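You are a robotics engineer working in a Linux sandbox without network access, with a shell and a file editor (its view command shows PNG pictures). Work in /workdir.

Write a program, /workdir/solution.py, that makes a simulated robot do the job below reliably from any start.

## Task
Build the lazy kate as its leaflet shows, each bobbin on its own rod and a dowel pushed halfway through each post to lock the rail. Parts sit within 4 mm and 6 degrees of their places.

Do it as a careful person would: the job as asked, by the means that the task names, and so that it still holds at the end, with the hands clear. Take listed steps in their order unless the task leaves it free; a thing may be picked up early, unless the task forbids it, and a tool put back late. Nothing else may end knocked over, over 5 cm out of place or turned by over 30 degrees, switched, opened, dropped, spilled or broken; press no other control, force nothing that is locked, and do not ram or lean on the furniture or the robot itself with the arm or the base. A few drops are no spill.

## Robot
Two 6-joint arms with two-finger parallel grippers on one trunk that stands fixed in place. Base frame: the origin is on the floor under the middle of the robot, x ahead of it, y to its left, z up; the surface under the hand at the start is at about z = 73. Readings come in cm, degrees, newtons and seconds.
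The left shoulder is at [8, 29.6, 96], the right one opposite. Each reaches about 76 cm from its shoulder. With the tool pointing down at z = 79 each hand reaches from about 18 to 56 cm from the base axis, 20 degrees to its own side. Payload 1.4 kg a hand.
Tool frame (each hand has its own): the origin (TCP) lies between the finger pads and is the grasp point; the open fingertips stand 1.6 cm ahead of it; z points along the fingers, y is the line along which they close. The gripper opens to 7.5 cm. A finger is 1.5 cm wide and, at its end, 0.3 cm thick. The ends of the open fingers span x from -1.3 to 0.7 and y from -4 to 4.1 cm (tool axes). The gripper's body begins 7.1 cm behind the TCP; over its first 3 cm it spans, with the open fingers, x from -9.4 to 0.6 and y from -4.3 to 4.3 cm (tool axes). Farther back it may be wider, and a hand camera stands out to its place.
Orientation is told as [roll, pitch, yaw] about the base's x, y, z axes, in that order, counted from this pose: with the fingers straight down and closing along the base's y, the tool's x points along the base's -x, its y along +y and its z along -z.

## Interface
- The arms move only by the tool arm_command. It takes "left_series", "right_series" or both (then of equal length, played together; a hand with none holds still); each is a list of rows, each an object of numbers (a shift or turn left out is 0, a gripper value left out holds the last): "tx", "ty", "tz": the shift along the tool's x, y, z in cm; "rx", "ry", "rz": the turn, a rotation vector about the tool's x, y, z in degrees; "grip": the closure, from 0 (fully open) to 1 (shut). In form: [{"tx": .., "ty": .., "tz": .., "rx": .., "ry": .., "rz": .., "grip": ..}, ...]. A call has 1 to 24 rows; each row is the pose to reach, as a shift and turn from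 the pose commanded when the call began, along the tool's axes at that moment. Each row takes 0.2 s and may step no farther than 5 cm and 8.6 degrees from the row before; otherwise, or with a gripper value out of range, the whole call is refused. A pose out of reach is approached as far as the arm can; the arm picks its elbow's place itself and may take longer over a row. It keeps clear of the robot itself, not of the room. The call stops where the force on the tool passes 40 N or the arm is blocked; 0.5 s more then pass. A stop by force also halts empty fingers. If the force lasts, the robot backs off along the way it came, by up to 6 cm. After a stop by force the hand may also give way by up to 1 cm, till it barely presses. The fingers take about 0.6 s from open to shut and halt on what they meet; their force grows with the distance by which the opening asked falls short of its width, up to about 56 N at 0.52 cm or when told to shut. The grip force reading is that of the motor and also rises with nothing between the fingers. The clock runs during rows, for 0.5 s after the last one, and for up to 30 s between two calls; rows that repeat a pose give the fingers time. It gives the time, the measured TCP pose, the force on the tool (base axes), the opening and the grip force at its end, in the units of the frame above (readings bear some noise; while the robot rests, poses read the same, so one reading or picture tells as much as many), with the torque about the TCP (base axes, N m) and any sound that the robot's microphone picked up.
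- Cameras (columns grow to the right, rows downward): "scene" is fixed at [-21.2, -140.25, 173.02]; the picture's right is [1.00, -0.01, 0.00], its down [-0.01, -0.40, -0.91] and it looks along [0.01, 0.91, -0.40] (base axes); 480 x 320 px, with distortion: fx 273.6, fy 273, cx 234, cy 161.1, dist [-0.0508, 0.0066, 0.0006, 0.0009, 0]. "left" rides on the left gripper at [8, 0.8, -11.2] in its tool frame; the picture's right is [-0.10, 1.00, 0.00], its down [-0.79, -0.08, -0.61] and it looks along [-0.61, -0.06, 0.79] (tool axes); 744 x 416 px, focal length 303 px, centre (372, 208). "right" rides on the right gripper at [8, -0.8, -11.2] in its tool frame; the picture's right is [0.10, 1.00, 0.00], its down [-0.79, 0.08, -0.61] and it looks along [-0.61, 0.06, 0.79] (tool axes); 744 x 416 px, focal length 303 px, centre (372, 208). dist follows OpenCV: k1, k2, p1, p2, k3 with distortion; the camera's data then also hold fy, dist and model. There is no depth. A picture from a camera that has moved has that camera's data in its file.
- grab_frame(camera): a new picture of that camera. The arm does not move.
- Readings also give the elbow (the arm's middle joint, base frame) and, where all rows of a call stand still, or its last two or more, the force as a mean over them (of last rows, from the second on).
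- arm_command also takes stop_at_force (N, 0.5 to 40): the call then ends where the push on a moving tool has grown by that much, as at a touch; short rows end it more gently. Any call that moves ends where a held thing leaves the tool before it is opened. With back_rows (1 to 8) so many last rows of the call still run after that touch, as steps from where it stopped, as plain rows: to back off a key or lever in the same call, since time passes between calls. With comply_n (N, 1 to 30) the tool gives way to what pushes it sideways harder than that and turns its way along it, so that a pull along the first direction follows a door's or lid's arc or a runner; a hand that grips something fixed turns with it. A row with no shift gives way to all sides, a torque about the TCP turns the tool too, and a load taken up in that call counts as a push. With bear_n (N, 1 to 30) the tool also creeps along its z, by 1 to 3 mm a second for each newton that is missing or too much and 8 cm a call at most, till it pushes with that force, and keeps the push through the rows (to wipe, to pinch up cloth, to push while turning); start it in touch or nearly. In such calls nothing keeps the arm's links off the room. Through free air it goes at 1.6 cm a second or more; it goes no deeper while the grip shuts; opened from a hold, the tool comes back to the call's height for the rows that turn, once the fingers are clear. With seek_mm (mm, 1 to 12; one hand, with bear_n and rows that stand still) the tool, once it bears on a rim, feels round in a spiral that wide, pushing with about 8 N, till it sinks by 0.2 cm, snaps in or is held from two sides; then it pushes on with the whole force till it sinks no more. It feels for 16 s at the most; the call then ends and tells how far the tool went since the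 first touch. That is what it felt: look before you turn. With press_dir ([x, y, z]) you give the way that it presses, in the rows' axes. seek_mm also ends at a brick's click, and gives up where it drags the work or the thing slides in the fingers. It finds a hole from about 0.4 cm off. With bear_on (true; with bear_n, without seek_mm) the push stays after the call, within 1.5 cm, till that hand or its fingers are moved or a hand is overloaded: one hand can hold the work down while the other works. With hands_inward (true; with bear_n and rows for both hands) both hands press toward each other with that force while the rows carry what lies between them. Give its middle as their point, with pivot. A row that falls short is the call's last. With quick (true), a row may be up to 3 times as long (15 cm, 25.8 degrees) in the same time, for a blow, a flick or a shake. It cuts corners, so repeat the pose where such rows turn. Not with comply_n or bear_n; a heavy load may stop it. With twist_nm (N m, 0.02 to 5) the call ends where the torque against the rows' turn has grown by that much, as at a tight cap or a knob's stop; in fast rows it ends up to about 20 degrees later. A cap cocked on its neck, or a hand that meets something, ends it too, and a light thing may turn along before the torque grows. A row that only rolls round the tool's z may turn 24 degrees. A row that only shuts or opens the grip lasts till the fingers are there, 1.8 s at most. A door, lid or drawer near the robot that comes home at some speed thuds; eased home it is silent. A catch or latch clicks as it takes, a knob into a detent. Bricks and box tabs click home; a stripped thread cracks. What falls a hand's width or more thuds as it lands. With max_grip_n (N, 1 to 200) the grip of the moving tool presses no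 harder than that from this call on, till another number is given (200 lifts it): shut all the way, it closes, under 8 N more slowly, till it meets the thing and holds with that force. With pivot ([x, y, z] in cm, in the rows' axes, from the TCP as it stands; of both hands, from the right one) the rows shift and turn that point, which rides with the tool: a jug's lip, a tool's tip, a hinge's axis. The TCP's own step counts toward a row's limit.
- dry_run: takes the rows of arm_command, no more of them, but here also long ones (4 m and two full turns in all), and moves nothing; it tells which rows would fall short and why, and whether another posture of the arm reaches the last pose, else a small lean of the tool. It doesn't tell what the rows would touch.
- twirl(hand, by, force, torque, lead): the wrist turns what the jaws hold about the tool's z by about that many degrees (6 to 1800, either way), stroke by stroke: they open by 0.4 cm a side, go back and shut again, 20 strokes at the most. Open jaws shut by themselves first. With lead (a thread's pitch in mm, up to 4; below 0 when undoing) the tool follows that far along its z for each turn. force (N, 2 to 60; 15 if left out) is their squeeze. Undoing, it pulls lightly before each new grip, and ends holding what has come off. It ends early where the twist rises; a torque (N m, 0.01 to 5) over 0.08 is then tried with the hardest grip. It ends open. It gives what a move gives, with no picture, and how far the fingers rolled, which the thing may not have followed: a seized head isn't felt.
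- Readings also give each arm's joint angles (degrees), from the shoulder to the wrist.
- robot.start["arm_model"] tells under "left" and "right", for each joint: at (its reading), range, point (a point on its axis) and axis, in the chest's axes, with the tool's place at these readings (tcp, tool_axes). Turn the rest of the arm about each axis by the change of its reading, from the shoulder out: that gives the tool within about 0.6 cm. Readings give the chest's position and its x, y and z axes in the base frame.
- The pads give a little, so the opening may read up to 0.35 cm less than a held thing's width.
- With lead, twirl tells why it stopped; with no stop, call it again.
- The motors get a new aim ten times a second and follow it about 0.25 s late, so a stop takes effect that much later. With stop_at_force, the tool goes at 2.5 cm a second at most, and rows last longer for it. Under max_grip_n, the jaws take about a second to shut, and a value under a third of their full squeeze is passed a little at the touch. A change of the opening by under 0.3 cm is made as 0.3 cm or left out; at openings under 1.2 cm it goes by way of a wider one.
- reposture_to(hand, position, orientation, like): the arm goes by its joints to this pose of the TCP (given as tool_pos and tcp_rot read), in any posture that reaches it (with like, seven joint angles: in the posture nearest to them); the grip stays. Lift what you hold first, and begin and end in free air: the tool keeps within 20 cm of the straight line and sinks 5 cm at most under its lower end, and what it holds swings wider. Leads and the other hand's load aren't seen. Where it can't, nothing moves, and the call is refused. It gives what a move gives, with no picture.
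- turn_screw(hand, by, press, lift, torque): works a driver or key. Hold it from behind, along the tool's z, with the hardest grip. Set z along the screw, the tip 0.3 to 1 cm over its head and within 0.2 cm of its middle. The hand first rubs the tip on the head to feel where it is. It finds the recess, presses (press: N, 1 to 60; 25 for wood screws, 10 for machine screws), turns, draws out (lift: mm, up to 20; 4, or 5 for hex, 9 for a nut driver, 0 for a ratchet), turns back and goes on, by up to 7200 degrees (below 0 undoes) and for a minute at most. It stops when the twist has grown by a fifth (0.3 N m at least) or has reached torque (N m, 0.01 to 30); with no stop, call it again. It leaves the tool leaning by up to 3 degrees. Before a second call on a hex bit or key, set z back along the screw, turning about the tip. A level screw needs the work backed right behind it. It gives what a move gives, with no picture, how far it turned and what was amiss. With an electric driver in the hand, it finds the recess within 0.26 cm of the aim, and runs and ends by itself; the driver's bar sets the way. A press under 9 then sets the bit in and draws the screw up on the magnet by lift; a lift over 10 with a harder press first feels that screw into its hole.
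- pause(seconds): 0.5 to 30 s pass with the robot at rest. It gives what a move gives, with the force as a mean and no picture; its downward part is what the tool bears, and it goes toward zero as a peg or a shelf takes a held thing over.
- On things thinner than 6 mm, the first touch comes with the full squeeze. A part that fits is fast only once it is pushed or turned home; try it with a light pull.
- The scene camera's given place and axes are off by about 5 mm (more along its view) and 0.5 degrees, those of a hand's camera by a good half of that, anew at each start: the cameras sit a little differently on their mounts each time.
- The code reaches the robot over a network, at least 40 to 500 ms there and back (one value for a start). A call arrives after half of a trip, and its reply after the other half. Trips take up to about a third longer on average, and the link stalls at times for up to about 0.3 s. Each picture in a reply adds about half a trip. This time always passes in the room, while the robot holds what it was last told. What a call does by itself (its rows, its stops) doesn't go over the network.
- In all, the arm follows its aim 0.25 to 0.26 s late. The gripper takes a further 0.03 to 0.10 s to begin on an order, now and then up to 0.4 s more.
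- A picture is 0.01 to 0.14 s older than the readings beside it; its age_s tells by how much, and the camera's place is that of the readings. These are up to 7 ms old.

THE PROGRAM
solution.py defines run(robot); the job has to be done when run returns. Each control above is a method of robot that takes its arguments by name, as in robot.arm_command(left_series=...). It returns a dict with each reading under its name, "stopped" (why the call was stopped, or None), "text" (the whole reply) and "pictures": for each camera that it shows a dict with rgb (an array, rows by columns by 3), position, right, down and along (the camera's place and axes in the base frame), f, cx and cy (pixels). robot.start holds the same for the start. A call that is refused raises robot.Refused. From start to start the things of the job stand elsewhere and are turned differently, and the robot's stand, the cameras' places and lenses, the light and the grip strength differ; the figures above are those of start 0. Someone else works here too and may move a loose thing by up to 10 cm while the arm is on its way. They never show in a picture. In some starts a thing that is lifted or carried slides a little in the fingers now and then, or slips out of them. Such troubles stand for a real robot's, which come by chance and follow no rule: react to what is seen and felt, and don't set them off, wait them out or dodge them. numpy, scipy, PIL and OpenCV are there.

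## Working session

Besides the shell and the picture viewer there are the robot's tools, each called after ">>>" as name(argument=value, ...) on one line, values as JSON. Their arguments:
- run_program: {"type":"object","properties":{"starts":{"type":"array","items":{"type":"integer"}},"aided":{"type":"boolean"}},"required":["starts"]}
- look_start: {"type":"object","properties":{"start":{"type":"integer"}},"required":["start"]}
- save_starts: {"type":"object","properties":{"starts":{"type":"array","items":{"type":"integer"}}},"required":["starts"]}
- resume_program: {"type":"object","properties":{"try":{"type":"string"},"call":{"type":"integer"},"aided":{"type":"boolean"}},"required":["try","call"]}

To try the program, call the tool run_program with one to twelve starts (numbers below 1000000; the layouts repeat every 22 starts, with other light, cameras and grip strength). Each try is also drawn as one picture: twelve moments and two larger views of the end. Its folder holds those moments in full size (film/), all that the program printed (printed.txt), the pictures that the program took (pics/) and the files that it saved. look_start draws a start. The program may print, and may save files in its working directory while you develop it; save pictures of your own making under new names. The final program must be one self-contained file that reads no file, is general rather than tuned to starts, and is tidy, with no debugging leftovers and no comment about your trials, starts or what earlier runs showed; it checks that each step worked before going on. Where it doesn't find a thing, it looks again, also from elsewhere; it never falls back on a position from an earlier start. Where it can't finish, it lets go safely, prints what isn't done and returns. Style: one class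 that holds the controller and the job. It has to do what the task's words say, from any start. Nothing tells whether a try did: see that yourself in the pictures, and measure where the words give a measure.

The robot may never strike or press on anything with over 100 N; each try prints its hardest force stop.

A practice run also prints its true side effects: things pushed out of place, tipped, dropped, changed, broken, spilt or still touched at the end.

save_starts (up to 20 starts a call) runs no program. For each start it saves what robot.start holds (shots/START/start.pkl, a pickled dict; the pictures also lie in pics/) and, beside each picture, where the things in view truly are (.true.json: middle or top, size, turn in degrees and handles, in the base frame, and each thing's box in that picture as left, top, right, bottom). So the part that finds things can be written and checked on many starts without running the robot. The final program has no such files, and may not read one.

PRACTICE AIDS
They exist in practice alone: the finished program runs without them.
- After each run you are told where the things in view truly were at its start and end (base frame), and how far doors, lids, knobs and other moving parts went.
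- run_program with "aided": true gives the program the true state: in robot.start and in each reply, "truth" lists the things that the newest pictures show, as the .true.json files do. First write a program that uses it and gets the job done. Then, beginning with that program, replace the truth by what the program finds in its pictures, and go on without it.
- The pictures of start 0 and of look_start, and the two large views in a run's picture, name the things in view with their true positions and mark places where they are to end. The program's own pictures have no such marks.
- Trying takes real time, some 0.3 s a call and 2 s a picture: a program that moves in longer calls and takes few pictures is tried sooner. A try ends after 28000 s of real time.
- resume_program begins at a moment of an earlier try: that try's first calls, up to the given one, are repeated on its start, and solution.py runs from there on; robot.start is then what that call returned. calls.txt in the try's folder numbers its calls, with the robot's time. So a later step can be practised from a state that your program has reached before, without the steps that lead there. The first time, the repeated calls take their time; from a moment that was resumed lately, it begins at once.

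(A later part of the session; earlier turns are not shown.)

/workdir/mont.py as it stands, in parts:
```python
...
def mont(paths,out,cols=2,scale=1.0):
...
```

>>> run_program(starts=[69,70,71,72,73,74,75,76,77,78,79,80], aided=false)

```text
start 69: the program ran to its end; ended at 1343 s after 811 calls; force stops 0; side effects: none; picture: runs/029_start69/film.png
truly, at the start (base frame, cm): steel bobbin rod middle [56.5, 45.0, 81.4], turned -90.0 degrees; leather brake washer middle [36.5, 46.0, 74.9], turned -90.0 degrees; red plying bobbin middle [46.7, -21.0, 78.9], turned 179.0 degrees; steel bobbin rod middle [56.5, 38.5, 81.4], turned -90.0 degrees; leather brake washer middle [36.5, 38.5, 74.9], turned -90.0 degrees; yellow plying bobbin middle [65.3, -22.0, 78.9], turned 66.0 degrees; steel bobbin rod middle [56.5, 32.0, 81.4], turned -90.0 degrees; leather brake washer middle [36.5, 31.0, 74.9], turned -90.0 degrees; blue plying bobbin middle [55.5, -19.1, 78.9], turned 27.0 degrees; end post middle [46.5, 43.0, 82.3], turned -90.0 degrees; locking dowel middle [34.0, -16.0, 75.4], turned -90.0 degrees; end post middle [46.5, 34.0, 82.3], turned -90.0 degrees; locking dowel middle [34.0, -22.0, 75.4], turned -90.0 degrees; top rail middle [32.5, 8.0, 75.3], turned -90.0 degrees; wooden yarn guide middle [56.5, -29.0, 78.3], turned -90.0 degrees; black tension peg middle [28.5, -30.0, 76.2], turned 24.0 degrees
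truly, at the end (base frame, cm): steel bobbin rod middle [47.8, 15.0, 81.9], turned -101.0 degrees; red plying bobbin middle [47.7, 15.1, 81.8], turned -133.0 degrees; steel bobbin rod middle [47.8, 8.0, 81.9], turned -136.0 degrees; yellow plying bobbin middle [47.8, 8.0, 81.8], turned 28.0 degrees; steel bobbin rod middle [47.7, 1.0, 81.9], turned -123.0 degrees; blue plying bobbin middle [47.8, 0.9, 81.8], turned 73.0 degrees; end post middle [47.8, 20.8, 82.7], turned -90.0 degrees; locking dowel middle [47.7, -4.9, 89.1], turned -90.0 degrees; end post middle [47.7, -4.8, 82.7], turned -91.0 degrees; locking dowel middle [47.9, 20.8, 89.1], turned -90.0 degrees; top rail middle [47.7, 8.0, 88.1], turned -90.0 degrees; wooden yarn guide middle [42.9, 4.5, 78.9], turned -89.0 degrees; black tension peg middle [43.1, 18.0, 77.0], turned 79.0 degrees; lazy kate base middle [46.6, 8.0, 75.1], turned -90.0 degrees
The lazy kate is built.

start 70: the program ran to its end; ended at 1154 s after 707 calls; force stops 0; side effects: none; picture: runs/029_start70/film.png
truly, at the start (base frame, cm): leather brake washer middle [31.5, 46.0, 74.9], turned -90.0 degrees; red plying bobbin middle [60.0, -24.0, 78.9], turned 136.0 degrees; leather brake washer middle [31.5, 38.5, 74.9], turned -90.0 degrees; yellow plying bobbin middle [41.1, -32.2, 78.9], turned 87.0 degrees; steel bobbin rod middle [51.5, 32.0, 81.4], turned -90.0 degrees; leather brake washer middle [31.5, 31.0, 74.9], turned -90.0 degrees; blue plying bobbin middle [49.3, -16.2, 78.9], turned 136.0 degrees; end post middle [41.5, 43.0, 82.3], turned -90.0 degrees; locking dowel middle [29.0, -16.0, 75.4], turned -90.0 degrees; end post middle [41.5, 34.0, 82.3], turned -90.0 degrees; locking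 dowel middle [29.0, -22.0, 75.4], turned -90.0 degrees; top rail middle [23.2, 8.7, 74.5], turned 93.0 degrees; wooden yarn guide middle [51.5, -29.0, 78.3], turned -90.0 degrees; black tension peg middle [59.1, -33.8, 76.2], turned -47.0 degrees; lazy kate base middle [41.5, 8.0, 75.1], turned -90.0 degrees; blue work board middle [50.5, 8.0, 74.9], turned -90.0 degrees
truly, at the end (base frame, cm): steel bobbin rod middle [42.8, 14.9, 81.9], turned -82.0 degrees; red plying bobbin middle [42.7, 14.9, 81.8], turned -156.0 degrees; steel bobbin rod middle [42.8, 7.9, 81.9], turned -136.0 degrees; yellow plying bobbin middle [42.7, 8.0, 81.8], turned 132.0 degrees; steel bobbin rod middle [42.8, 1.0, 81.9], turned -124.0 degrees; blue plying bobbin middle [42.8, 0.9, 81.8], turned 97.0 degrees; end post middle [42.8, 20.7, 82.7], turned -90.0 degrees; locking dowel middle [42.7, -4.9, 89.1], turned -90.0 degrees; end post middle [42.8, -4.9, 82.7], turned -90.0 degrees; locking dowel middle [42.8, 20.7, 89.1], turned -94.0 degrees; top rail middle [42.8, 7.9, 88.1], turned 90.0 degrees; wooden yarn guide middle [37.9, 4.5, 78.9], turned -88.0 degrees; black tension peg middle [38.0, 17.9, 77.0], turned -48.0 degrees; lazy kate base middle [41.6, 7.9, 75.1], turned -90.0 degrees; blue work board middle [50.5, 8.0, 74.9], turned -90.0 degrees
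The lazy kate is built.

start 71: the program ran to its end; ended at 1143 s after 720 calls; force stops 0; side effects: none; picture: runs/029_start71/film.png
truly, at the start (base frame, cm): steel bobbin rod middle [56.5, 35.0, 81.4], turned -90.0 degrees; leather brake washer middle [36.5, 36.0, 74.9], turned -90.0 degrees; red plying bobbin middle [48.6, -53.1, 75.7], turned 174.0 degrees; steel bobbin rod middle [56.5, 28.5, 81.4], turned -90.0 degrees; leather brake washer middle [36.5, 28.5, 74.9], turned -90.0 degrees; yellow plying bobbin middle [62.6, -40.5, 78.9], turned 1.0 degrees; steel bobbin rod middle [56.5, 22.0, 81.4], turned -90.0 degrees; leather brake washer middle [36.5, 21.0, 74.9], turned -90.0 degrees; blue plying bobbin middle [59.0, -12.7, 78.9], turned -14.0 degrees; end post middle [46.5, 33.0, 82.3], turned -90.0 degrees; locking dowel middle [34.0, -26.0, 75.4], turned -90.0 degrees; end post middle [46.5, 24.0, 82.3], turned -90.0 degrees; locking dowel middle [34.0, -32.0, 75.4], turned -90.0 degrees; top rail middle [29.9, -6.4, 74.9], turned -100.0 degrees; wooden yarn guide middle [56.5, -39.0, 78.3], turned -90.0 degrees; black tension peg middle [66.1, -32.3, 76.2], turned -3.0 degrees
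truly, at the end (base frame, cm): steel bobbin rod middle [47.8, 5.0, 81.9], turned -79.0 degrees; red plying bobbin middle [47.8, 4.9, 81.8], turned -173.0 degrees; steel bobbin rod middle [47.8, -2.0, 81.9], turned -124.0 degrees; yellow plying bobbin middle [47.8, -2.0, 81.8], turned 27.0 degrees; steel bobbin rod middle [47.8, -9.0, 81.9], turned -124.0 degrees; blue plying bobbin middle [47.8, -9.0, 81.8], turned 23.0 degrees; end post middle [47.8, 10.8, 82.7], turned -90.0 degrees; locking dowel middle [47.7, -14.7, 89.1], turned -90.0 degrees; end post middle [47.7, -14.8, 82.7], turned -90.0 degrees; locking dowel middle [47.9, 10.8, 89.1], turned -90.0 degrees; top rail middle [47.8, -1.9, 88.1], turned -90.0 degrees; wooden yarn guide middle [42.8, -5.5, 78.9], turned -89.0 degrees; black tension peg middle [43.1, 8.1, 77.0], turned 4.0 degrees
The lazy kate is built.

start 72: the program ran to its end; ended at 1097 s after 710 calls; force stops 0; side effects: none; picture: runs/029_start72/film.png
truly, at the start (base frame, cm): steel bobbin rod middle [51.5, 35.0, 81.4], turned -90.0 degrees; leather brake washer middle [31.5, 36.0, 74.9], turned -90.0 degrees; red plying bobbin middle [37.7, -39.7, 78.9], turned -58.0 degrees; steel bobbin rod middle [51.5, 28.5, 81.4], turned -90.0 degrees; leather brake washer middle [31.5, 28.5, 74.9], turned -90.0 degrees; yellow plying bobbin middle [27.6, -43.0, 78.9], turned 131.0 degrees; steel bobbin rod middle [51.5, 22.0, 81.4], turned -90.0 degrees; leather brake washer middle [31.5, 21.0, 74.9], turned -90.0 degrees; blue plying bobbin middle [53.8, -19.9, 78.9], turned -46.0 degrees; end post middle [41.5, 33.0, 82.3], turned -90.0 degrees; locking dowel middle [29.0, -26.0, 75.4], turned -90.0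 degrees; end post middle [41.5, 24.0, 82.3], turned -90.0 degrees; locking dowel middle [29.0, -32.0, 75.4], turned -90.0 degrees; top rail middle [27.5, -2.0, 75.3], turned -90.0 degrees; wooden yarn guide middle [51.5, -39.0, 78.3], turned -90.0 degrees; black tension peg middle [57.5, -33.2, 76.2], turned 5.0 degrees
truly, at the end (base frame, cm): steel bobbin rod middle [42.8, 4.9, 81.9], turned -90.0 degrees; red plying bobbin middle [42.8, 4.9, 81.8], turned 14.0 degrees; steel bobbin rod middle [42.8, -2.1, 81.9], turned -136.0 degrees; yellow plying bobbin middle [42.8, -2.0, 81.8], turned -130.0 degrees; steel bobbin rod middle [42.7, -9.0, 81.9], turned -124.0 degrees; blue plying bobbin middle [42.8, -9.0, 81.8], turned 6.0 degrees; end post middle [42.8, 10.7, 82.7], turned -90.0 degrees; locking dowel middle [42.9, -14.9, 89.1], turned -91.0 degrees; end post middle [42.8, -14.8, 82.7], turned -91.0 degrees; locking dowel middle [42.8, 10.8, 89.1], turned -91.0 degrees; top rail middle [42.8, -2.0, 88.1], turned -90.0 degrees; wooden yarn guide middle [37.9, -5.5, 78.9], turned -89.0 degrees; black tension peg middle [38.1, 8.0, 77.0], turned 32.0 degrees; lazy kate base middle [41.6, -2.1, 75.1], turned -90.0 degrees
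The lazy kate is built.

start 73: the program ran to its end; ended at 1274 s after 768 calls; force stops 0; side effects: none; picture: runs/029_start73/film.png
truly, at the start (base frame, cm): steel bobbin rod middle [56.5, 40.0, 81.4], turned -90.0 degrees; leather brake washer middle [36.5, 41.0, 74.9], turned -90.0 degrees; red plying bobbin middle [50.3, -36.4, 78.9], turned 42.0 degrees; steel bobbin rod middle [56.5, 33.5, 81.4], turned -90.0 degrees; leather brake washer middle [36.5, 33.5, 74.9], turned -90.0 degrees; yellow plying bobbin middle [30.4, -36.0, 78.9], turned -107.0 degrees; steel bobbin rod middle [56.5, 27.0, 81.4], turned -90.0 degrees; leather brake washer middle [36.5, 26.0, 74.9], turned -90.0 degrees; blue plying bobbin middle [48.0, -22.8, 78.9], turned -113.0 degrees; end post middle [46.5, 38.0, 82.3], turned -90.0 degrees; locking dowel middle [34.0, -21.0, 75.4], turned -90.0 degrees; end post middle [46.5, 29.0, 82.3], turned -90.0 degrees; locking dowel middle [34.0, -27.0, 75.4], turned -90.0 degrees; top rail middle [32.5, 3.0, 75.3], turned -90.0 degrees; wooden yarn guide middle [56.5, -34.0, 78.3], turned -90.0 degrees; black tension peg middle [56.8, -29.5, 76.2], turned -155.0 degrees
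truly, at the end (base frame, cm): steel bobbin rod middle [47.8, 10.0, 81.9], turned -95.0 degrees; red plying bobbin middle [47.8, 10.0, 81.8], turned 109.0 degrees; steel bobbin rod middle [47.8, 3.0, 81.9], turned -122.0 degrees; yellow plying bobbin middle [47.8, 3.0, 81.8], turned -52.0 degrees; steel bobbin rod middle [47.8, -4.0, 81.9], turned -138.0 degrees; blue plying bobbin middle [47.8, -4.0, 81.8], turned -55.0 degrees; end post middle [47.8, 15.8, 82.7], turned -90.0 degrees; locking dowel middle [47.6, -9.9, 89.1], turned -91.0 degrees; end post middle [47.7, -9.8, 82.7], turned -91.0 degrees; locking dowel middle [47.7, 15.7, 89.1], turned -91.0 degrees; top rail middle [47.7, 3.0, 88.1], turned -90.0 degrees; wooden yarn guide middle [42.8, -0.5, 78.9], turned -89.0 degrees; black tension peg middle [43.1, 13.0, 77.0], turned -109.0 degrees
The lazy kate is built.

start 74: the program ran to its end; ended at 1322 s after 656 calls; force stops 0; side effects: none; picture: runs/029_start74/film.png
truly, at the start (base frame, cm): steel bobbin rod middle [56.5, 30.0, 81.4], turned -90.0 degrees; leather brake washer middle [36.5, 31.0, 74.9], turned -90.0 degrees; red plying bobbin middle [55.2, -58.8, 75.7], turned 5.0 degrees; leather brake washer middle [36.5, 23.5, 74.9], turned -90.0 degrees; yellow plying bobbin middle [60.1, -17.8, 78.9], turned 84.0 degrees; steel bobbin rod middle [56.5, 17.0, 81.4], turned -90.0 degrees; leather brake washer middle [36.5, 16.0, 74.9], turned -90.0 degrees; blue plying bobbin middle [46.6, -29.2, 78.9], turned -80.0 degrees; end post middle [46.5, 28.0, 82.3], turned -90.0 degrees; locking dowel middle [34.0, -31.0, 75.4], turned -90.0 degrees; end post middle [46.5, 19.0, 82.3], turned -90.0 degrees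; locking dowel middle [34.0, -37.0, 75.4], turned -90.0 degrees; top rail middle [34.1, -11.7, 75.1], turned 77.0 degrees; wooden yarn guide middle [56.5, -44.0, 78.3], turned -90.0 degrees; lazy kate base middle [46.5, -7.0, 75.1], turned -90.0 degrees; drop spindle middle [-5.3, 72.4, 108.4], turned -90.0 degrees
truly, at the end (base frame, cm): steel bobbin rod middle [47.7, -0.1, 81.9], turned -78.0 degrees; red plying bobbin middle [47.8, 0.0, 81.8], turned 41.0 degrees; steel bobbin rod middle [47.8, -7.1, 81.9], turned -135.0 degrees; yellow plying bobbin middle [47.7, -7.0, 81.8], turned 85.0 degrees; steel bobbin rod middle [47.8, -14.0, 81.9], turned -124.0 degrees; blue plying bobbin middle [47.7, -14.0, 81.8], turned -15.0 degrees; end post middle [47.8, 5.8, 82.7], turned -90.0 degrees; locking dowel middle [47.9, -19.9, 89.1], turned -91.0 degrees; end post middle [47.8, -19.8, 82.7], turned -91.0 degrees; locking dowel middle [47.8, 5.8, 89.1], turned -90.0 degrees; top rail middle [47.8, -7.0, 88.1], turned 90.0 degrees; wooden yarn guide middle [42.9, -10.5, 78.9], turned -89.0 degrees; black tension peg middle [43.0, 2.9, 77.0], turned -67.0 degrees; lazy kate base middle [46.6, -7.0, 75.1], turned -90.0 degrees
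The lazy kate is built.

start 75: the program ran to its end; ended at 1107 s after 637 calls; force stops 0; side effects: none; picture: runs/029_start75/film.png
truly, at the start (base frame, cm): steel bobbin rod middle [51.5, 40.0, 81.4], turned -90.0 degrees; leather brake washer middle [31.5, 41.0, 74.9], turned -90.0 degrees; red plying bobbin middle [43.2, -31.1, 78.9], turned 169.0 degrees; steel bobbin rod middle [51.5, 33.5, 81.4], turned -90.0 degrees; leather brake washer middle [31.5, 33.5, 74.9], turned -90.0 degrees; yellow plying bobbin middle [61.0, -23.2, 78.9], turned 142.0 degrees; steel bobbin rod middle [51.5, 27.0, 81.4], turned -90.0 degrees; leather brake washer middle [31.5, 26.0, 74.9], turned -90.0 degrees; blue plying bobbin middle [24.1, -34.3, 78.9], turned -25.0 degrees; end post middle [41.5, 38.0, 82.3], turned -90.0 degrees; locking dowel middle [29.0, -21.0, 75.4], turned -90.0 degrees; end post middle [41.5, 29.0, 82.3], turned -90.0 degrees; locking dowel middle [29.0, -27.0, 75.4], turned -90.0 degrees; top rail middle [26.6, 6.4, 75.3], turned 90.0 degrees; wooden yarn guide middle [51.5, -34.0, 78.3], turned -90.0 degrees; black tension peg middle [32.1, -3.2, 76.2], turned 124.0 degrees
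truly, at the end (base frame, cm): steel bobbin rod middle [42.8, 9.9, 81.9], turned -90.0 degrees; red plying bobbin middle [42.7, 10.0, 81.8], turned -140.0 degrees; steel bobbin rod middle [42.8, 2.9, 81.9], turned -124.0 degrees; yellow plying bobbin middle [42.8, 3.0, 81.8], turned -157.0 degrees; steel bobbin rod middle [42.8, -4.0, 81.9], turned -135.0 degrees; blue plying bobbin middle [42.7, -4.0, 81.8], turned 137.0 degrees; end post middle [42.8, 15.8, 82.7], turned -90.0 degrees; locking dowel middle [42.9, -9.8, 89.1], turned -91.0 degrees; end post middle [42.8, -9.8, 82.7], turned -91.0 degrees; locking dowel middle [42.8, 15.8, 89.1], turned -90.0 degrees; top rail middle [42.7, 3.0, 88.1], turned 90.0 degrees; wooden yarn guide middle [37.9, -0.5, 78.9], turned -88.0 degrees; black tension peg middle [38.1, 12.9, 77.0], turned 176.0 degrees; lazy kate base middle [41.6, 3.0, 75.1], turned -90.0 degrees
The lazy kate is built.

start 76: the program ran to its end; ended at 1182 s after 675 calls; force stops 0; side effects: none; picture: runs/029_start76/film.png
truly, at the start (base frame, cm): steel bobbin rod middle [56.5, 35.0, 81.4], turned -90.0 degrees; leather brake washer middle [36.5, 36.0, 74.9], turned -90.0 degrees; red plying bobbin middle [32.6, -44.8, 78.9], turned -167.0 degrees; steel bobbin rod middle [56.5, 28.5, 81.4], turned -90.0 degrees; leather brake washer middle [36.5, 28.5, 74.9], turned -90.0 degrees; yellow plying bobbin middle [59.3, 6.4, 78.9], turned -140.0 degrees; steel bobbin rod middle [56.5, 22.0, 81.4], turned -90.0 degrees; leather brake washer middle [36.5, 21.0, 74.9], turned -90.0 degrees; blue plying bobbin middle [60.6, -30.1, 78.9], turned -138.0 degrees; end post middle [46.5, 33.0, 82.3], turned -90.0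 degrees; locking dowel middle [34.0, -26.0, 75.4], turned -90.0 degrees; end post middle [46.5, 24.0, 82.3], turned -90.0 degrees; locking dowel middle [34.0, -32.0, 75.4], turned -90.0 degrees; top rail middle [32.5, -6.6, 75.1], turned 110.0 degrees; wooden yarn guide middle [56.5, -39.0, 78.3], turned -90.0 degrees; black tension peg middle [49.5, -46.2, 75.3], turned -29.0 degrees
truly, at the end (base frame, cm): steel bobbin rod middle [47.8, 4.9, 81.9], turned -76.0 degrees; red plying bobbin middle [47.8, 4.9, 81.8], turned -31.0 degrees; steel bobbin rod middle [47.8, -2.0, 81.9], turned -135.0 degrees; yellow plying bobbin middle [47.8, -2.1, 81.8], turned -156.0 degrees; steel bobbin rod middle [47.8, -9.1, 81.9], turned -122.0 degrees; blue plying bobbin middle [47.8, -9.1, 81.8], turned -61.0 degrees; end post middle [47.8, 10.7, 82.7], turned -91.0 degrees; locking dowel middle [47.8, -14.8, 89.1], turned -91.0 degrees; end post middle [47.8, -14.9, 82.7], turned -90.0 degrees; locking dowel middle [47.7, 10.7, 89.1], turned -90.0 degrees; top rail middle [47.8, -2.1, 88.1], turned 90.0 degrees; wooden yarn guide middle [42.9, -5.6, 78.9], turned -89.0 degrees; black tension peg middle [43.1, 8.0, 77.0], turned -13.0 degrees
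The lazy kate is built.

start 77: the program ran to its end; ended at 1003 s after 638 calls; force stops 0; side effects: none; picture: runs/029_start77/film.png
truly, at the start (base frame, cm): steel bobbin rod middle [56.5, 45.0, 81.4], turned -90.0 degrees; leather brake washer middle [36.5, 46.0, 74.9], turned -90.0 degrees; red plying bobbin middle [53.1, -22.3, 78.9], turned 120.0 degrees; steel bobbin rod middle [56.5, 38.5, 81.4], turned -90.0 degrees; leather brake washer middle [36.5, 38.5, 74.9], turned -90.0 degrees; yellow plying bobbin middle [57.5, 5.5, 78.9], turned 128.0 degrees; steel bobbin rod middle [56.5, 32.0, 81.4], turned -90.0 degrees; leather brake washer middle [36.5, 31.0, 74.9], turned -90.0 degrees; blue plying bobbin middle [65.2, -24.6, 78.9], turned -66.0 degrees; end post middle [46.5, 43.0, 82.3], turned -90.0 degrees; locking dowel middle [34.0, -16.0, 75.4], turned -90.0 degrees; end post middle [46.5, 34.0, 82.3], turned -90.0 degrees; locking dowel middle [34.0, -22.0, 75.4], turned -90.0 degrees; top rail middle [41.3, -11.3, 74.5], turned -177.0 degrees; wooden yarn guide middle [56.5, -29.0, 78.3], turned -90.0 degrees; black tension peg middle [37.2, -4.0, 76.2], turned 66.0 degrees
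truly, at the end (base frame, cm): steel bobbin rod middle [47.8, 15.0, 81.9], turned -101.0 degrees; red plying bobbin middle [47.8, 15.0, 81.8], turned 149.0 degrees; steel bobbin rod middle [47.7, 8.0, 81.9], turned -135.0 degrees; yellow plying bobbin middle [47.8, 8.0, 81.8], turned -167.0 degrees; steel bobbin rod middle [47.7, 1.0, 81.9], turned -117.0 degrees; blue plying bobbin middle [47.8, 1.0, 81.8], turned -17.0 degrees; end post middle [47.8, 20.8, 82.7], turned -90.0 degrees; locking dowel middle [47.6, -4.8, 89.1], turned -91.0 degrees; end post middle [47.7, -4.8, 82.7], turned -91.0 degrees; locking dowel middle [47.7, 20.8, 89.1], turned -90.0 degrees; top rail middle [47.8, 8.0, 88.1], turned 90.0 degrees; wooden yarn guide middle [42.8, 4.6, 78.9], turned -88.0 degrees; black tension peg middle [43.1, 18.1, 77.0], turned 47.0 degrees; lazy kate base middle [46.6, 8.0, 75.1], turned -90.0 degrees
The lazy kate is built.

start 78: the program ran to its end; ended at 1104 s after 726 calls; force stops 0; side effects: none; picture: runs/029_start78/film.png
truly, at the start (base frame, cm): steel bobbin rod middle [56.5, 50.0, 81.4], turned -90.0 degrees; leather brake washer middle [36.5, 51.0, 74.9], turned -90.0 degrees; red plying bobbin middle [49.6, -28.0, 78.9], turned -114.0 degrees; steel bobbin rod middle [56.5, 43.5, 81.4], turned -90.0 degrees; leather brake washer middle [36.5, 43.5, 74.9], turned -90.0 degrees; yellow plying bobbin middle [50.8, -12.7, 78.9], turned 146.0 degrees; steel bobbin rod middle [56.5, 37.0, 81.4], turned -90.0 degrees; leather brake washer middle [36.5, 36.0, 74.9], turned -90.0 degrees; blue plying bobbin middle [39.7, -21.9, 78.9], turned 93.0 degrees; end post middle [46.5, 48.0, 82.3], turned -90.0 degrees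; locking dowel middle [34.0, -11.0, 75.4], turned -90.0 degrees; end post middle [46.5, 39.0, 82.3], turned -90.0 degrees; locking dowel middle [34.0, -17.0, 75.4], turned -90.0 degrees; top rail middle [33.1, 11.7, 75.3], turned -100.0 degrees; wooden yarn guide middle [56.5, -24.0, 78.3], turned -90.0 degrees; black tension peg middle [38.9, -5.9, 76.2], turned -88.0 degrees
truly, at the end (base frame, cm): steel bobbin rod middle [47.8, 20.0, 81.9], turned -102.0 degrees; red plying bobbin middle [47.8, 19.9, 81.8], turned -68.0 degrees; steel bobbin rod middle [47.7, 12.9, 81.9], turned -120.0 degrees; yellow plying bobbin middle [47.8, 12.9, 81.8], turned -176.0 degrees; steel bobbin rod middle [47.7, 6.0, 81.9], turned -124.0 degrees; blue plying bobbin middle [47.7, 6.0, 81.8], turned 67.0 degrees; end post middle [47.7, 25.7, 82.7], turned -90.0 degrees; locking dowel middle [47.7, 0.2, 89.1], turned -90.0 degrees; end post middle [47.7, 0.2, 82.7], turned -90.0 degrees; locking dowel middle [47.7, 25.8, 89.1], turned -90.0 degrees; top rail middle [47.8, 12.9, 88.1], turned -90.0 degrees; wooden yarn guide middle [42.8, 9.5, 78.9], turned -88.0 degrees; black tension peg middle [43.1, 23.0, 77.0], turned -27.0 degrees; lazy kate base middle [46.5, 13.0, 75.1], turned -90.0 degrees
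The lazy kate is built.

start 79: the program ran to its end; ended at 1074 s after 687 calls; force stops 0; side effects: none; picture: runs/029_start79/film.png
truly, at the start (base frame, cm): steel bobbin rod middle [56.5, 40.0, 81.4], turned -90.0 degrees; leather brake washer middle [36.5, 41.0, 74.9], turned -90.0 degrees; red plying bobbin middle [44.0, -33.0, 78.9], turned -94.0 degrees; steel bobbin rod middle [56.5, 33.5, 81.4], turned -90.0 degrees; leather brake washer middle [36.5, 33.5, 74.9], turned -90.0 degrees; yellow plying bobbin middle [34.1, -47.5, 75.7], turned -12.0 degrees; steel bobbin rod middle [56.5, 27.0, 81.4], turned -90.0 degrees; leather brake washer middle [36.5, 26.0, 74.9], turned -90.0 degrees; blue plying bobbin middle [63.1, -35.9, 78.9], turned -88.0 degrees; end post middle [46.5, 38.0, 82.3], turned -90.0 degrees; locking dowel middle [34.0, -21.0, 75.4], turned -90.0 degrees; end post middle [46.5, 29.0, 82.3], turned -90.0 degrees; locking dowel middle [34.0, -27.0, 75.4], turned -90.0 degrees; top rail middle [32.5, 3.0, 75.3], turned -90.0 degrees; wooden yarn guide middle [56.5, -34.0, 78.3], turned -90.0 degrees; black tension peg middle [27.5, -19.1, 76.2], turned -44.0 degrees
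truly, at the end (base frame, cm): steel bobbin rod middle [47.8, 9.9, 81.9], turned -88.0 degrees; red plying bobbin middle [47.7, 9.9, 81.8], turned 4.0 degrees; steel bobbin rod middle [47.8, 2.9, 81.9], turned -121.0 degrees; yellow plying bobbin middle [47.9, 3.0, 81.8], turned 163.0 degrees; steel bobbin rod middle [47.8, -4.0, 81.9], turned -123.0 degrees; blue plying bobbin middle [47.8, -4.0, 81.8], turned -13.0 degrees; end post middle [47.8, 15.8, 82.7], turned -90.0 degrees; locking dowel middle [47.8, -9.9, 89.1], turned -90.0 degrees; end post middle [47.8, -9.9, 82.7], turned -90.0 degrees; locking dowel middle [47.9, 15.8, 89.1], turned -91.0 degrees; top rail middle [47.8, 3.0, 88.1], turned -90.0 degrees; wooden yarn guide middle [42.9, -0.5, 78.9], turned -90.0 degrees; black tension peg middle [43.0, 12.9, 77.0], turned 13.0 degrees
The lazy kate is built.

start 80: the program ran to its end; ended at 1517 s after 811 calls; force stops 0; side effects: none; picture: runs/029_start80/film.png
truly, at the start (base frame, cm): steel bobbin rod middle [51.5, 30.0, 81.4], turned -90.0 degrees; leather brake washer middle [31.5, 31.0, 74.9], turned -90.0 degrees; red plying bobbin middle [39.7, -46.7, 78.9], turned -23.0 degrees; leather brake washer middle [31.5, 23.5, 74.9], turned -90.0 degrees; yellow plying bobbin middle [43.9, -31.7, 78.9], turned -123.0 degrees; steel bobbin rod middle [51.5, 17.0, 81.4], turned -90.0 degrees; leather brake washer middle [31.5, 16.0, 74.9], turned -90.0 degrees; blue plying bobbin middle [23.4, -42.3, 78.9], turned 179.0 degrees; end post middle [41.5, 28.0, 82.3], turned -90.0 degrees; locking dowel middle [29.0, -31.0, 75.4], turned -90.0 degrees; end post middle [41.5, 19.0, 82.3], turned -90.0 degrees;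 locking dowel middle [29.0, -37.0, 75.4], turned -90.0 degrees; top rail middle [27.5, -7.0, 75.3], turned -90.0 degrees; wooden yarn guide middle [51.5, -44.0, 78.3], turned -90.0 degrees; black tension peg middle [58.2, -43.5, 76.2], turned 167.0 degrees; lazy kate base middle [41.5, -7.0, 75.1], turned -90.0 degrees
truly, at the end (base frame, cm): steel bobbin rod middle [42.7, 0.0, 81.9], turned -78.0 degrees; red plying bobbin middle [42.7, 0.0, 81.8], turned 69.0 degrees; steel bobbin rod middle [42.8, -6.9, 81.9], turned -133.0 degrees; yellow plying bobbin middle [42.8, -6.9, 81.8], turned -89.0 degrees; steel bobbin rod middle [42.7, -14.0, 81.9], turned -125.0 degrees; blue plying bobbin middle [42.7, -14.1, 81.8], turned -21.0 degrees; end post middle [42.7, 5.8, 82.7], turned -91.0 degrees; locking dowel middle [42.8, -19.8, 89.1], turned -90.0 degrees; end post middle [42.7, -19.8, 82.7], turned -90.0 degrees; locking dowel middle [42.8, 5.9, 89.1], turned -90.0 degrees; top rail middle [42.7, -6.9, 88.1], turned -90.0 degrees; wooden yarn guide middle [39.7, -10.6, 77.2], turned -89.0 degrees; black tension peg middle [38.1, 3.1, 77.0], turned -106.0 degrees; lazy kate base middle [41.5, -7.0, 75.1], turned -90.0 degrees
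Stopped because no hand can get at the guide. Not fitted: guide
```

View /workdir/runs/029_start80/film.png

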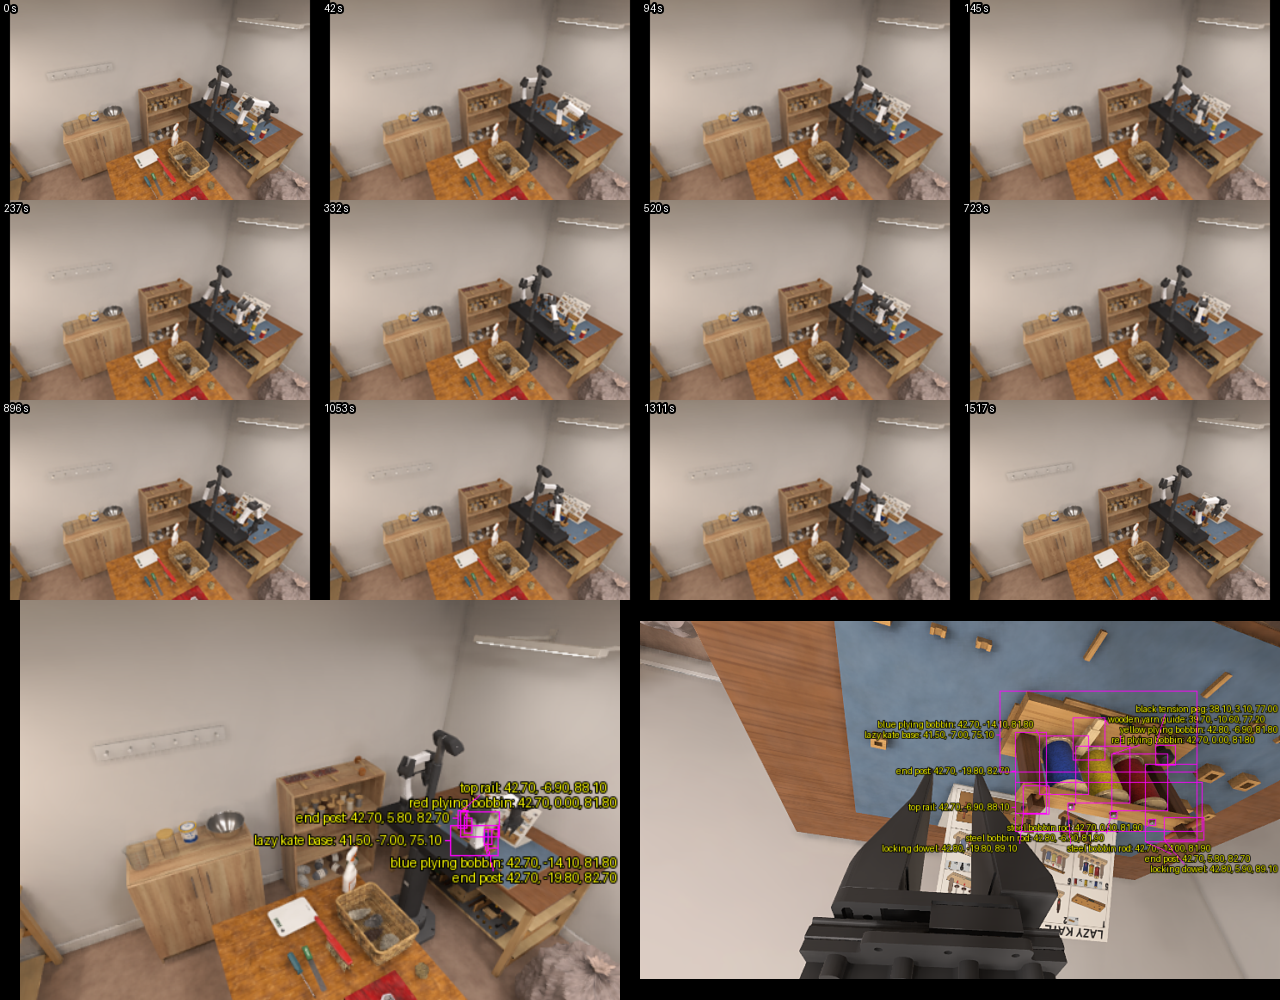

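```bash
cd /workdir; ls runs/029_start80 | head; ls runs/029_start80/pics | wc -l; tail -130 runs/029_start80/calls.txt | cut -c1-170
```

```text
calls.txt
film
film.png
pics
printed.txt
solution.py
864
682 1241.3 s grab_frame
683 1241.7 s grab_frame
684 1251.8 s arm_command
685 1252.0 s grab_frame
686 1252.4 s grab_frame
687 1256.8 s arm_command
688 1257.0 s grab_frame
689 1257.4 s grab_frame
690 1261.8 s arm_command
691 1262.0 s grab_frame
692 1262.4 s grab_frame
693 1265.8 s arm_command
694 1266.0 s grab_frame
695 1266.4 s grab_frame
696 1272.9 s arm_command
697 1277.0 s arm_command
698 1277.2 s grab_frame
699 1277.6 s grab_frame
700 1290.3 s arm_command
701 1290.6 s grab_frame
702 1291.0 s grab_frame
703 1295.4 s arm_command
704 1295.6 s grab_frame
705 1296.0 s grab_frame
706 1299.7 s arm_command
707 1299.9 s grab_frame
708 1300.3 s grab_frame
709 1303.9 s arm_command
710 1304.1 s grab_frame
711 1304.5 s grab_frame
712 1311.1 s arm_command
713 1315.2 s arm_command
714 1315.5 s grab_frame
715 1315.9 s grab_frame
716 1318.1 s arm_command
717 1318.4 s grab_frame
718 1318.8 s grab_frame
719 1321.0 s arm_command
720 1323.8 s arm_command
721 1324.1 s grab_frame
722 1324.5 s grab_frame
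723 1328.2 s arm_command
724 1328.4 s grab_frame
725 1331.6 s arm_command
726 1331.8 s grab_frame
727 1336.4 s arm_command
728 1336.6 s grab_frame
729 1340.1 s arm_command
730 1340.3 s grab_frame
731 1344.8 s arm_command
732 1345.0 s grab_frame
733 1350.4 s arm_command
734 1350.7 s grab_frame
735 1354.0 s arm_command
736 1354.2 s grab_frame
737 1358.4 s arm_command
738 1358.6 s grab_frame
739 1364.0 s arm_command
740 1364.2 s grab_frame
741 1369.0 s arm_command
742 1369.2 s grab_frame
743 1373.0 s arm_command
744 1373.2 s grab_frame
745 1378.0 s arm_command
746 1378.2 s grab_frame
747 1383.9 s arm_command
748 1384.1 s grab_frame
749 1387.5 s arm_command
750 1387.7 s grab_frame
751 1391.3 s arm_command
752 1391.5 s grab_frame
753 1395.2 s arm_command
754 1395.5 s grab_frame
755 1399.0 s arm_command
756 1399.2 s grab_frame
757 1403.0 s arm_command
758 1403.2 s grab_frame
759 1406.8 s arm_command
760 1407.0 s grab_frame
761 1410.7 s arm_command
762 1411.0 s grab_frame
763 1414.4 s arm_command
764 1414.6 s grab_frame
765 1418.4 s arm_command
766 1418.6 s grab_frame
767 1422.5 s arm_command
768 1422.7 s grab_frame
769 1427.0 s arm_command
770 1427.2 s grab_frame
771 1429.9 s arm_command
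772 1430.1 s grab_frame
773 1434.3 s arm_command
774 1434.5 s grab_frame
775 1439.2 s arm_command
776 1439.4 s grab_frame
777 1442.8 s arm_command
778 1443.1 s grab_frame
779 1449.0 s arm_command
780 1449.2 s grab_frame
781 1450.8 s grab_frame
782 1454.3 s arm_command
783 1454.6 s grab_frame
784 1459.8 s arm_command
785 1460.0 s grab_frame
786 1463.3 s arm_command
787 1463.6 s grab_frame
788 1466.8 s arm_command
789 1467.0 s grab_frame
790 1470.4 s arm_command
791 1470.6 s grab_frame
792 1477.6 s arm_command
793 1477.8 s grab_frame
794 1483.0 s arm_command
795 1483.3 s grab_frame
796 1486.5 s arm_command
797 1486.7 s grab_frame
798 1490.0 s arm_command
799 1490.3 s grab_frame
800 1493.8 s arm_command
801 1494.0 s grab_frame
802 1497.7 s arm_command
803 1497.9 s grab_frame
804 1501.3 s arm_command
805 1501.5 s grab_frame
806 1505.1 s arm_command
807 1505.3 s grab_frame
808 1508.7 s arm_command
809 1508.9 s grab_frame
810 1512.8 s arm_command
811 1517.2 s arm_command
```

```bash
cd /workdir; ls runs/029_start80/pics | sed -n '1,6p;700,716p'; cat mont.py | head -20; grep -c grab_frame runs/029_start80/calls.txt; awk '$4=="grab_frame"{n++; if($1>=660 && $1<=724) printf "%s:%d ", $1,n}' runs/029_start80/calls.txt
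```

```text
000_left.json
000_left.png
000_right.json
000_right.png
000_scene.json
000_scene.png
717_left.png
719_right.json
719_right.png
720_left.json
720_left.png
722_right.json
722_right.png
723_left.json
723_left.png
725_right.json
725_right.png
726_left.json
726_left.png
730_right.json
730_right.png
731_left.json
731_left.png
import sys,cv2,numpy as np
def mont(paths,out,cols=2,scale=1.0):
    ims=[cv2.imread(p) for p in paths]
    ims=[cv2.resize(i,None,fx=scale,fy=scale,interpolation=cv2.INTER_CUBIC if scale>1 else cv2.INTER_AREA) for i in ims]
    h=max(i.shape[0] for i in ims); w=max(i.shape[1] for i in ims)
    rows=(len(ims)+cols-1)//cols
    M=np.zeros((rows*h,cols*w,3),np.uint8)
    for k,i in enumerate(ims):
        r,c=divmod(k,cols); M[r*h:r*h+i.shape[0],c*w:c*w+i.shape[1]]=i
        cv2.putText(M,paths[k].split('/')[-1][:-4] if 'shots' not in paths[k] else paths[k].split('/')[1],(c*w+4,r*h+14),0,0.45,(0,255,0),1)
    cv2.imwrite(out,M)
if __name__=='__main__':
    mont(sys.argv[4:],sys.argv[1],int(sys.argv[2]),float(sys.argv[3]))
429
660:347 662:348 663:349 665:350 666:351 668:352 669:353 673:354 674:355 676:356 677:357 679:358 680:359 682:360 683:361 685:362 686:363 688:364 689:365 691:366 692:367 694:368 695:369 698:370 699:371 701:372 702:373 704:374 705:375 707:376 708:377 710:378 711:379 714:380 715:381 717:382 718:383 721:384 722:385 724:386 
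```

```bash
cd /workdir; ls runs/029_start80/pics/*.png | awk -F/ '{print $NF}' | awk -F_ '$1>=630 && $1<=728' | tr '\n' ' '; sed -n '630,682p' runs/029_start80/calls.txt | awk '{printf "%s:%s:%s ",$1,$2,substr($4,1,1)}'
```

```text
631_right.png 633_right.png 637_right.png 642_right.png 643_left.png 645_right.png 646_left.png 649_right.png 650_left.png 652_right.png 653_left.png 655_right.png 656_left.png 658_right.png 659_left.png 662_left.png 663_right.png 667_right.png 669_right.png 673_right.png 677_right.png 678_left.png 680_right.png 681_left.png 683_right.png 684_left.png 687_right.png 688_left.png 690_right.png 691_left.png 693_right.png 694_left.png 696_right.png 697_left.png 699_right.png 700_left.png 702_right.png 703_left.png 706_right.png 707_left.png 710_right.png 711_left.png 713_right.png 714_left.png 716_right.png 717_left.png 719_right.png 720_left.png 722_right.png 723_left.png 725_right.png 726_left.png 630:1112.2:a 631:1112.5:g 632:1112.9:g 633:1117.2:a 634:1117.4:g 635:1117.8:g 636:1135.7:a 637:1135.9:g 638:1136.3:g 639:1140.6:a 640:1140.8:g 641:1141.2:g 642:1145.7:a 643:1145.9:g 644:1146.3:g 645:1149.9:a 646:1150.1:g 647:1150.5:g 648:1157.1:a 649:1160.2:a 650:1160.4:g 651:1160.8:g 652:1179.1:a 653:1179.3:g 654:1179.7:g 655:1184.2:a 656:1184.4:g 657:1184.9:g 658:1189.2:a 659:1189.5:g 660:1189.9:g 661:1193.5:a 662:1193.7:g 663:1194.1:g 664:1199.5:a 665:1199.7:g 666:1200.1:g 667:1218.5:a 668:1218.7:g 669:1219.1:g 670:1223.4:a 671:1225.4:a 672:1228.2:a 673:1228.4:g 674:1228.8:g 675:1232.4:a 676:1232.6:g 677:1233.0:g 678:1236.5:a 679:1236.7:g 680:1237.1:g 681:1241.0:a 682:1241.3:g 
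```

```bash
cd /workdir; python - <<'E'
import glob,re,subprocess
d='runs/029_start80'
P=sorted(glob.glob(d+'/pics/*.png'),key=lambda p:int(p.split('/')[-1].split('_')[0]))[3:]
G=[int(l.split()[0]) for l in open(d+'/calls.txt') if 'grab_frame' in l]
print(len(P),len(G))
M=dict(zip(G,P)); 
print([(g,M[g].split('/')[-1]) for g in G if 575<g<640])
from mont import mont
sel=[g for g in G if 590<g<726 and 'right' in M[g]]
print(sel)
mont([M[g] for g in sel[:30]],'v/m.png',5,0.42)
E
```

```text
429 429
[(577, '631_right.png'), (579, '633_right.png'), (583, '637_right.png'), (588, '642_right.png'), (589, '643_left.png'), (591, '645_right.png'), (592, '646_left.png'), (594, '649_right.png'), (595, '650_left.png'), (597, '652_right.png'), (598, '653_left.png'), (600, '655_right.png'), (601, '656_left.png'), (603, '658_right.png'), (604, '659_left.png'), (607, '662_left.png'), (608, '663_right.png'), (612, '667_right.png'), (614, '669_right.png'), (618, '673_right.png'), (622, '677_right.png'), (623, '678_left.png'), (625, '680_right.png'), (626, '681_left.png'), (628, '683_right.png'), (629, '684_left.png'), (631, '687_right.png'), (632, '688_left.png'), (634, '690_right.png'), (635, '691_left.png'), (637, '693_right.png'), (638, '694_left.png')]
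[591, 594, 597, 600, 603, 608, 612, 614, 618, 622, 625, 628, 631, 634, 637, 640, 643, 646, 650, 653, 656, 659, 662, 665, 668, 673, 676, 679, 682, 685, 688, 691, 694, 698, 701, 704, 707, 710, 714, 717, 722, 724]
```

View /workdir/v/m.png

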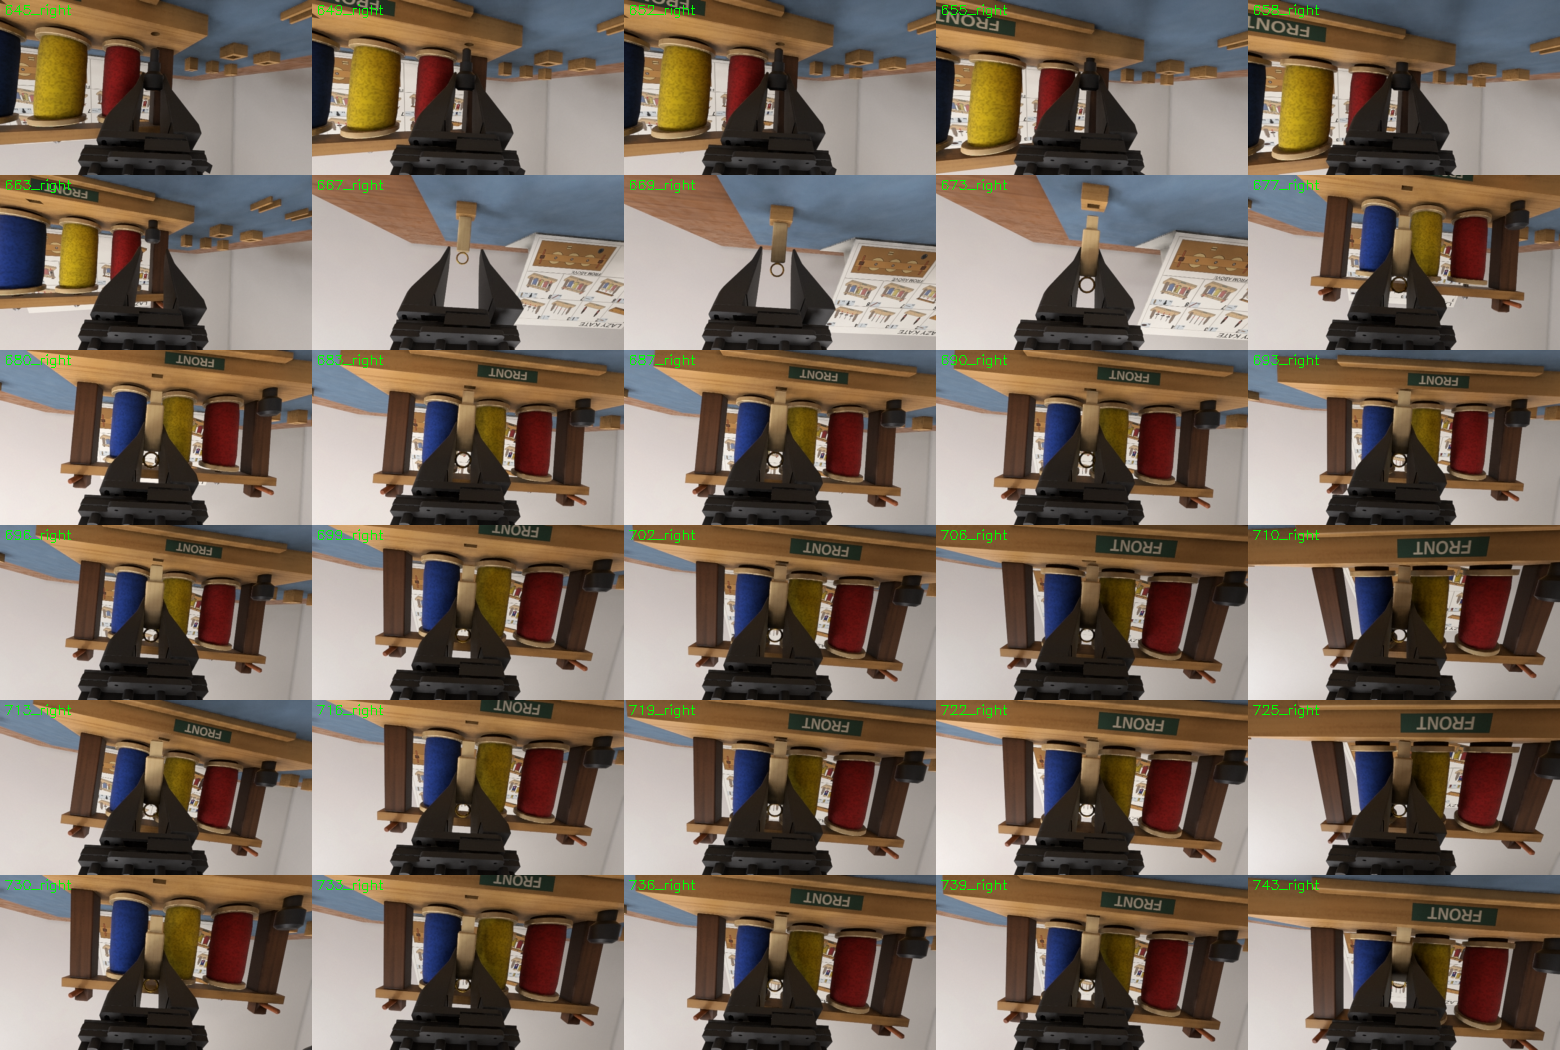

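```bash
cd /workdir; python - <<'E'
import glob,re,subprocess
d='runs/029_start80'
P=sorted(glob.glob(d+'/pics/*.png'),key=lambda p:int(p.split('/')[-1].split('_')[0]))[3:]
G=[int(l.split()[0]) for l in open(d+'/calls.txt') if 'grab_frame' in l]
M=dict(zip(G,P)); 
from mont import mont
sel=[g for g in G if 620<g<726 and 'left' in M[g]]
print(sel)
mont([M[g] for g in sel[:12]],'v/m.png',3,0.72)
E
```

```text
[623, 626, 629, 632, 635, 638, 641, 644, 647, 651, 654, 657, 660, 663, 666, 669, 674, 677, 680, 683, 686, 689, 692, 695, 699, 702, 705, 708, 711, 715, 718, 721]
```

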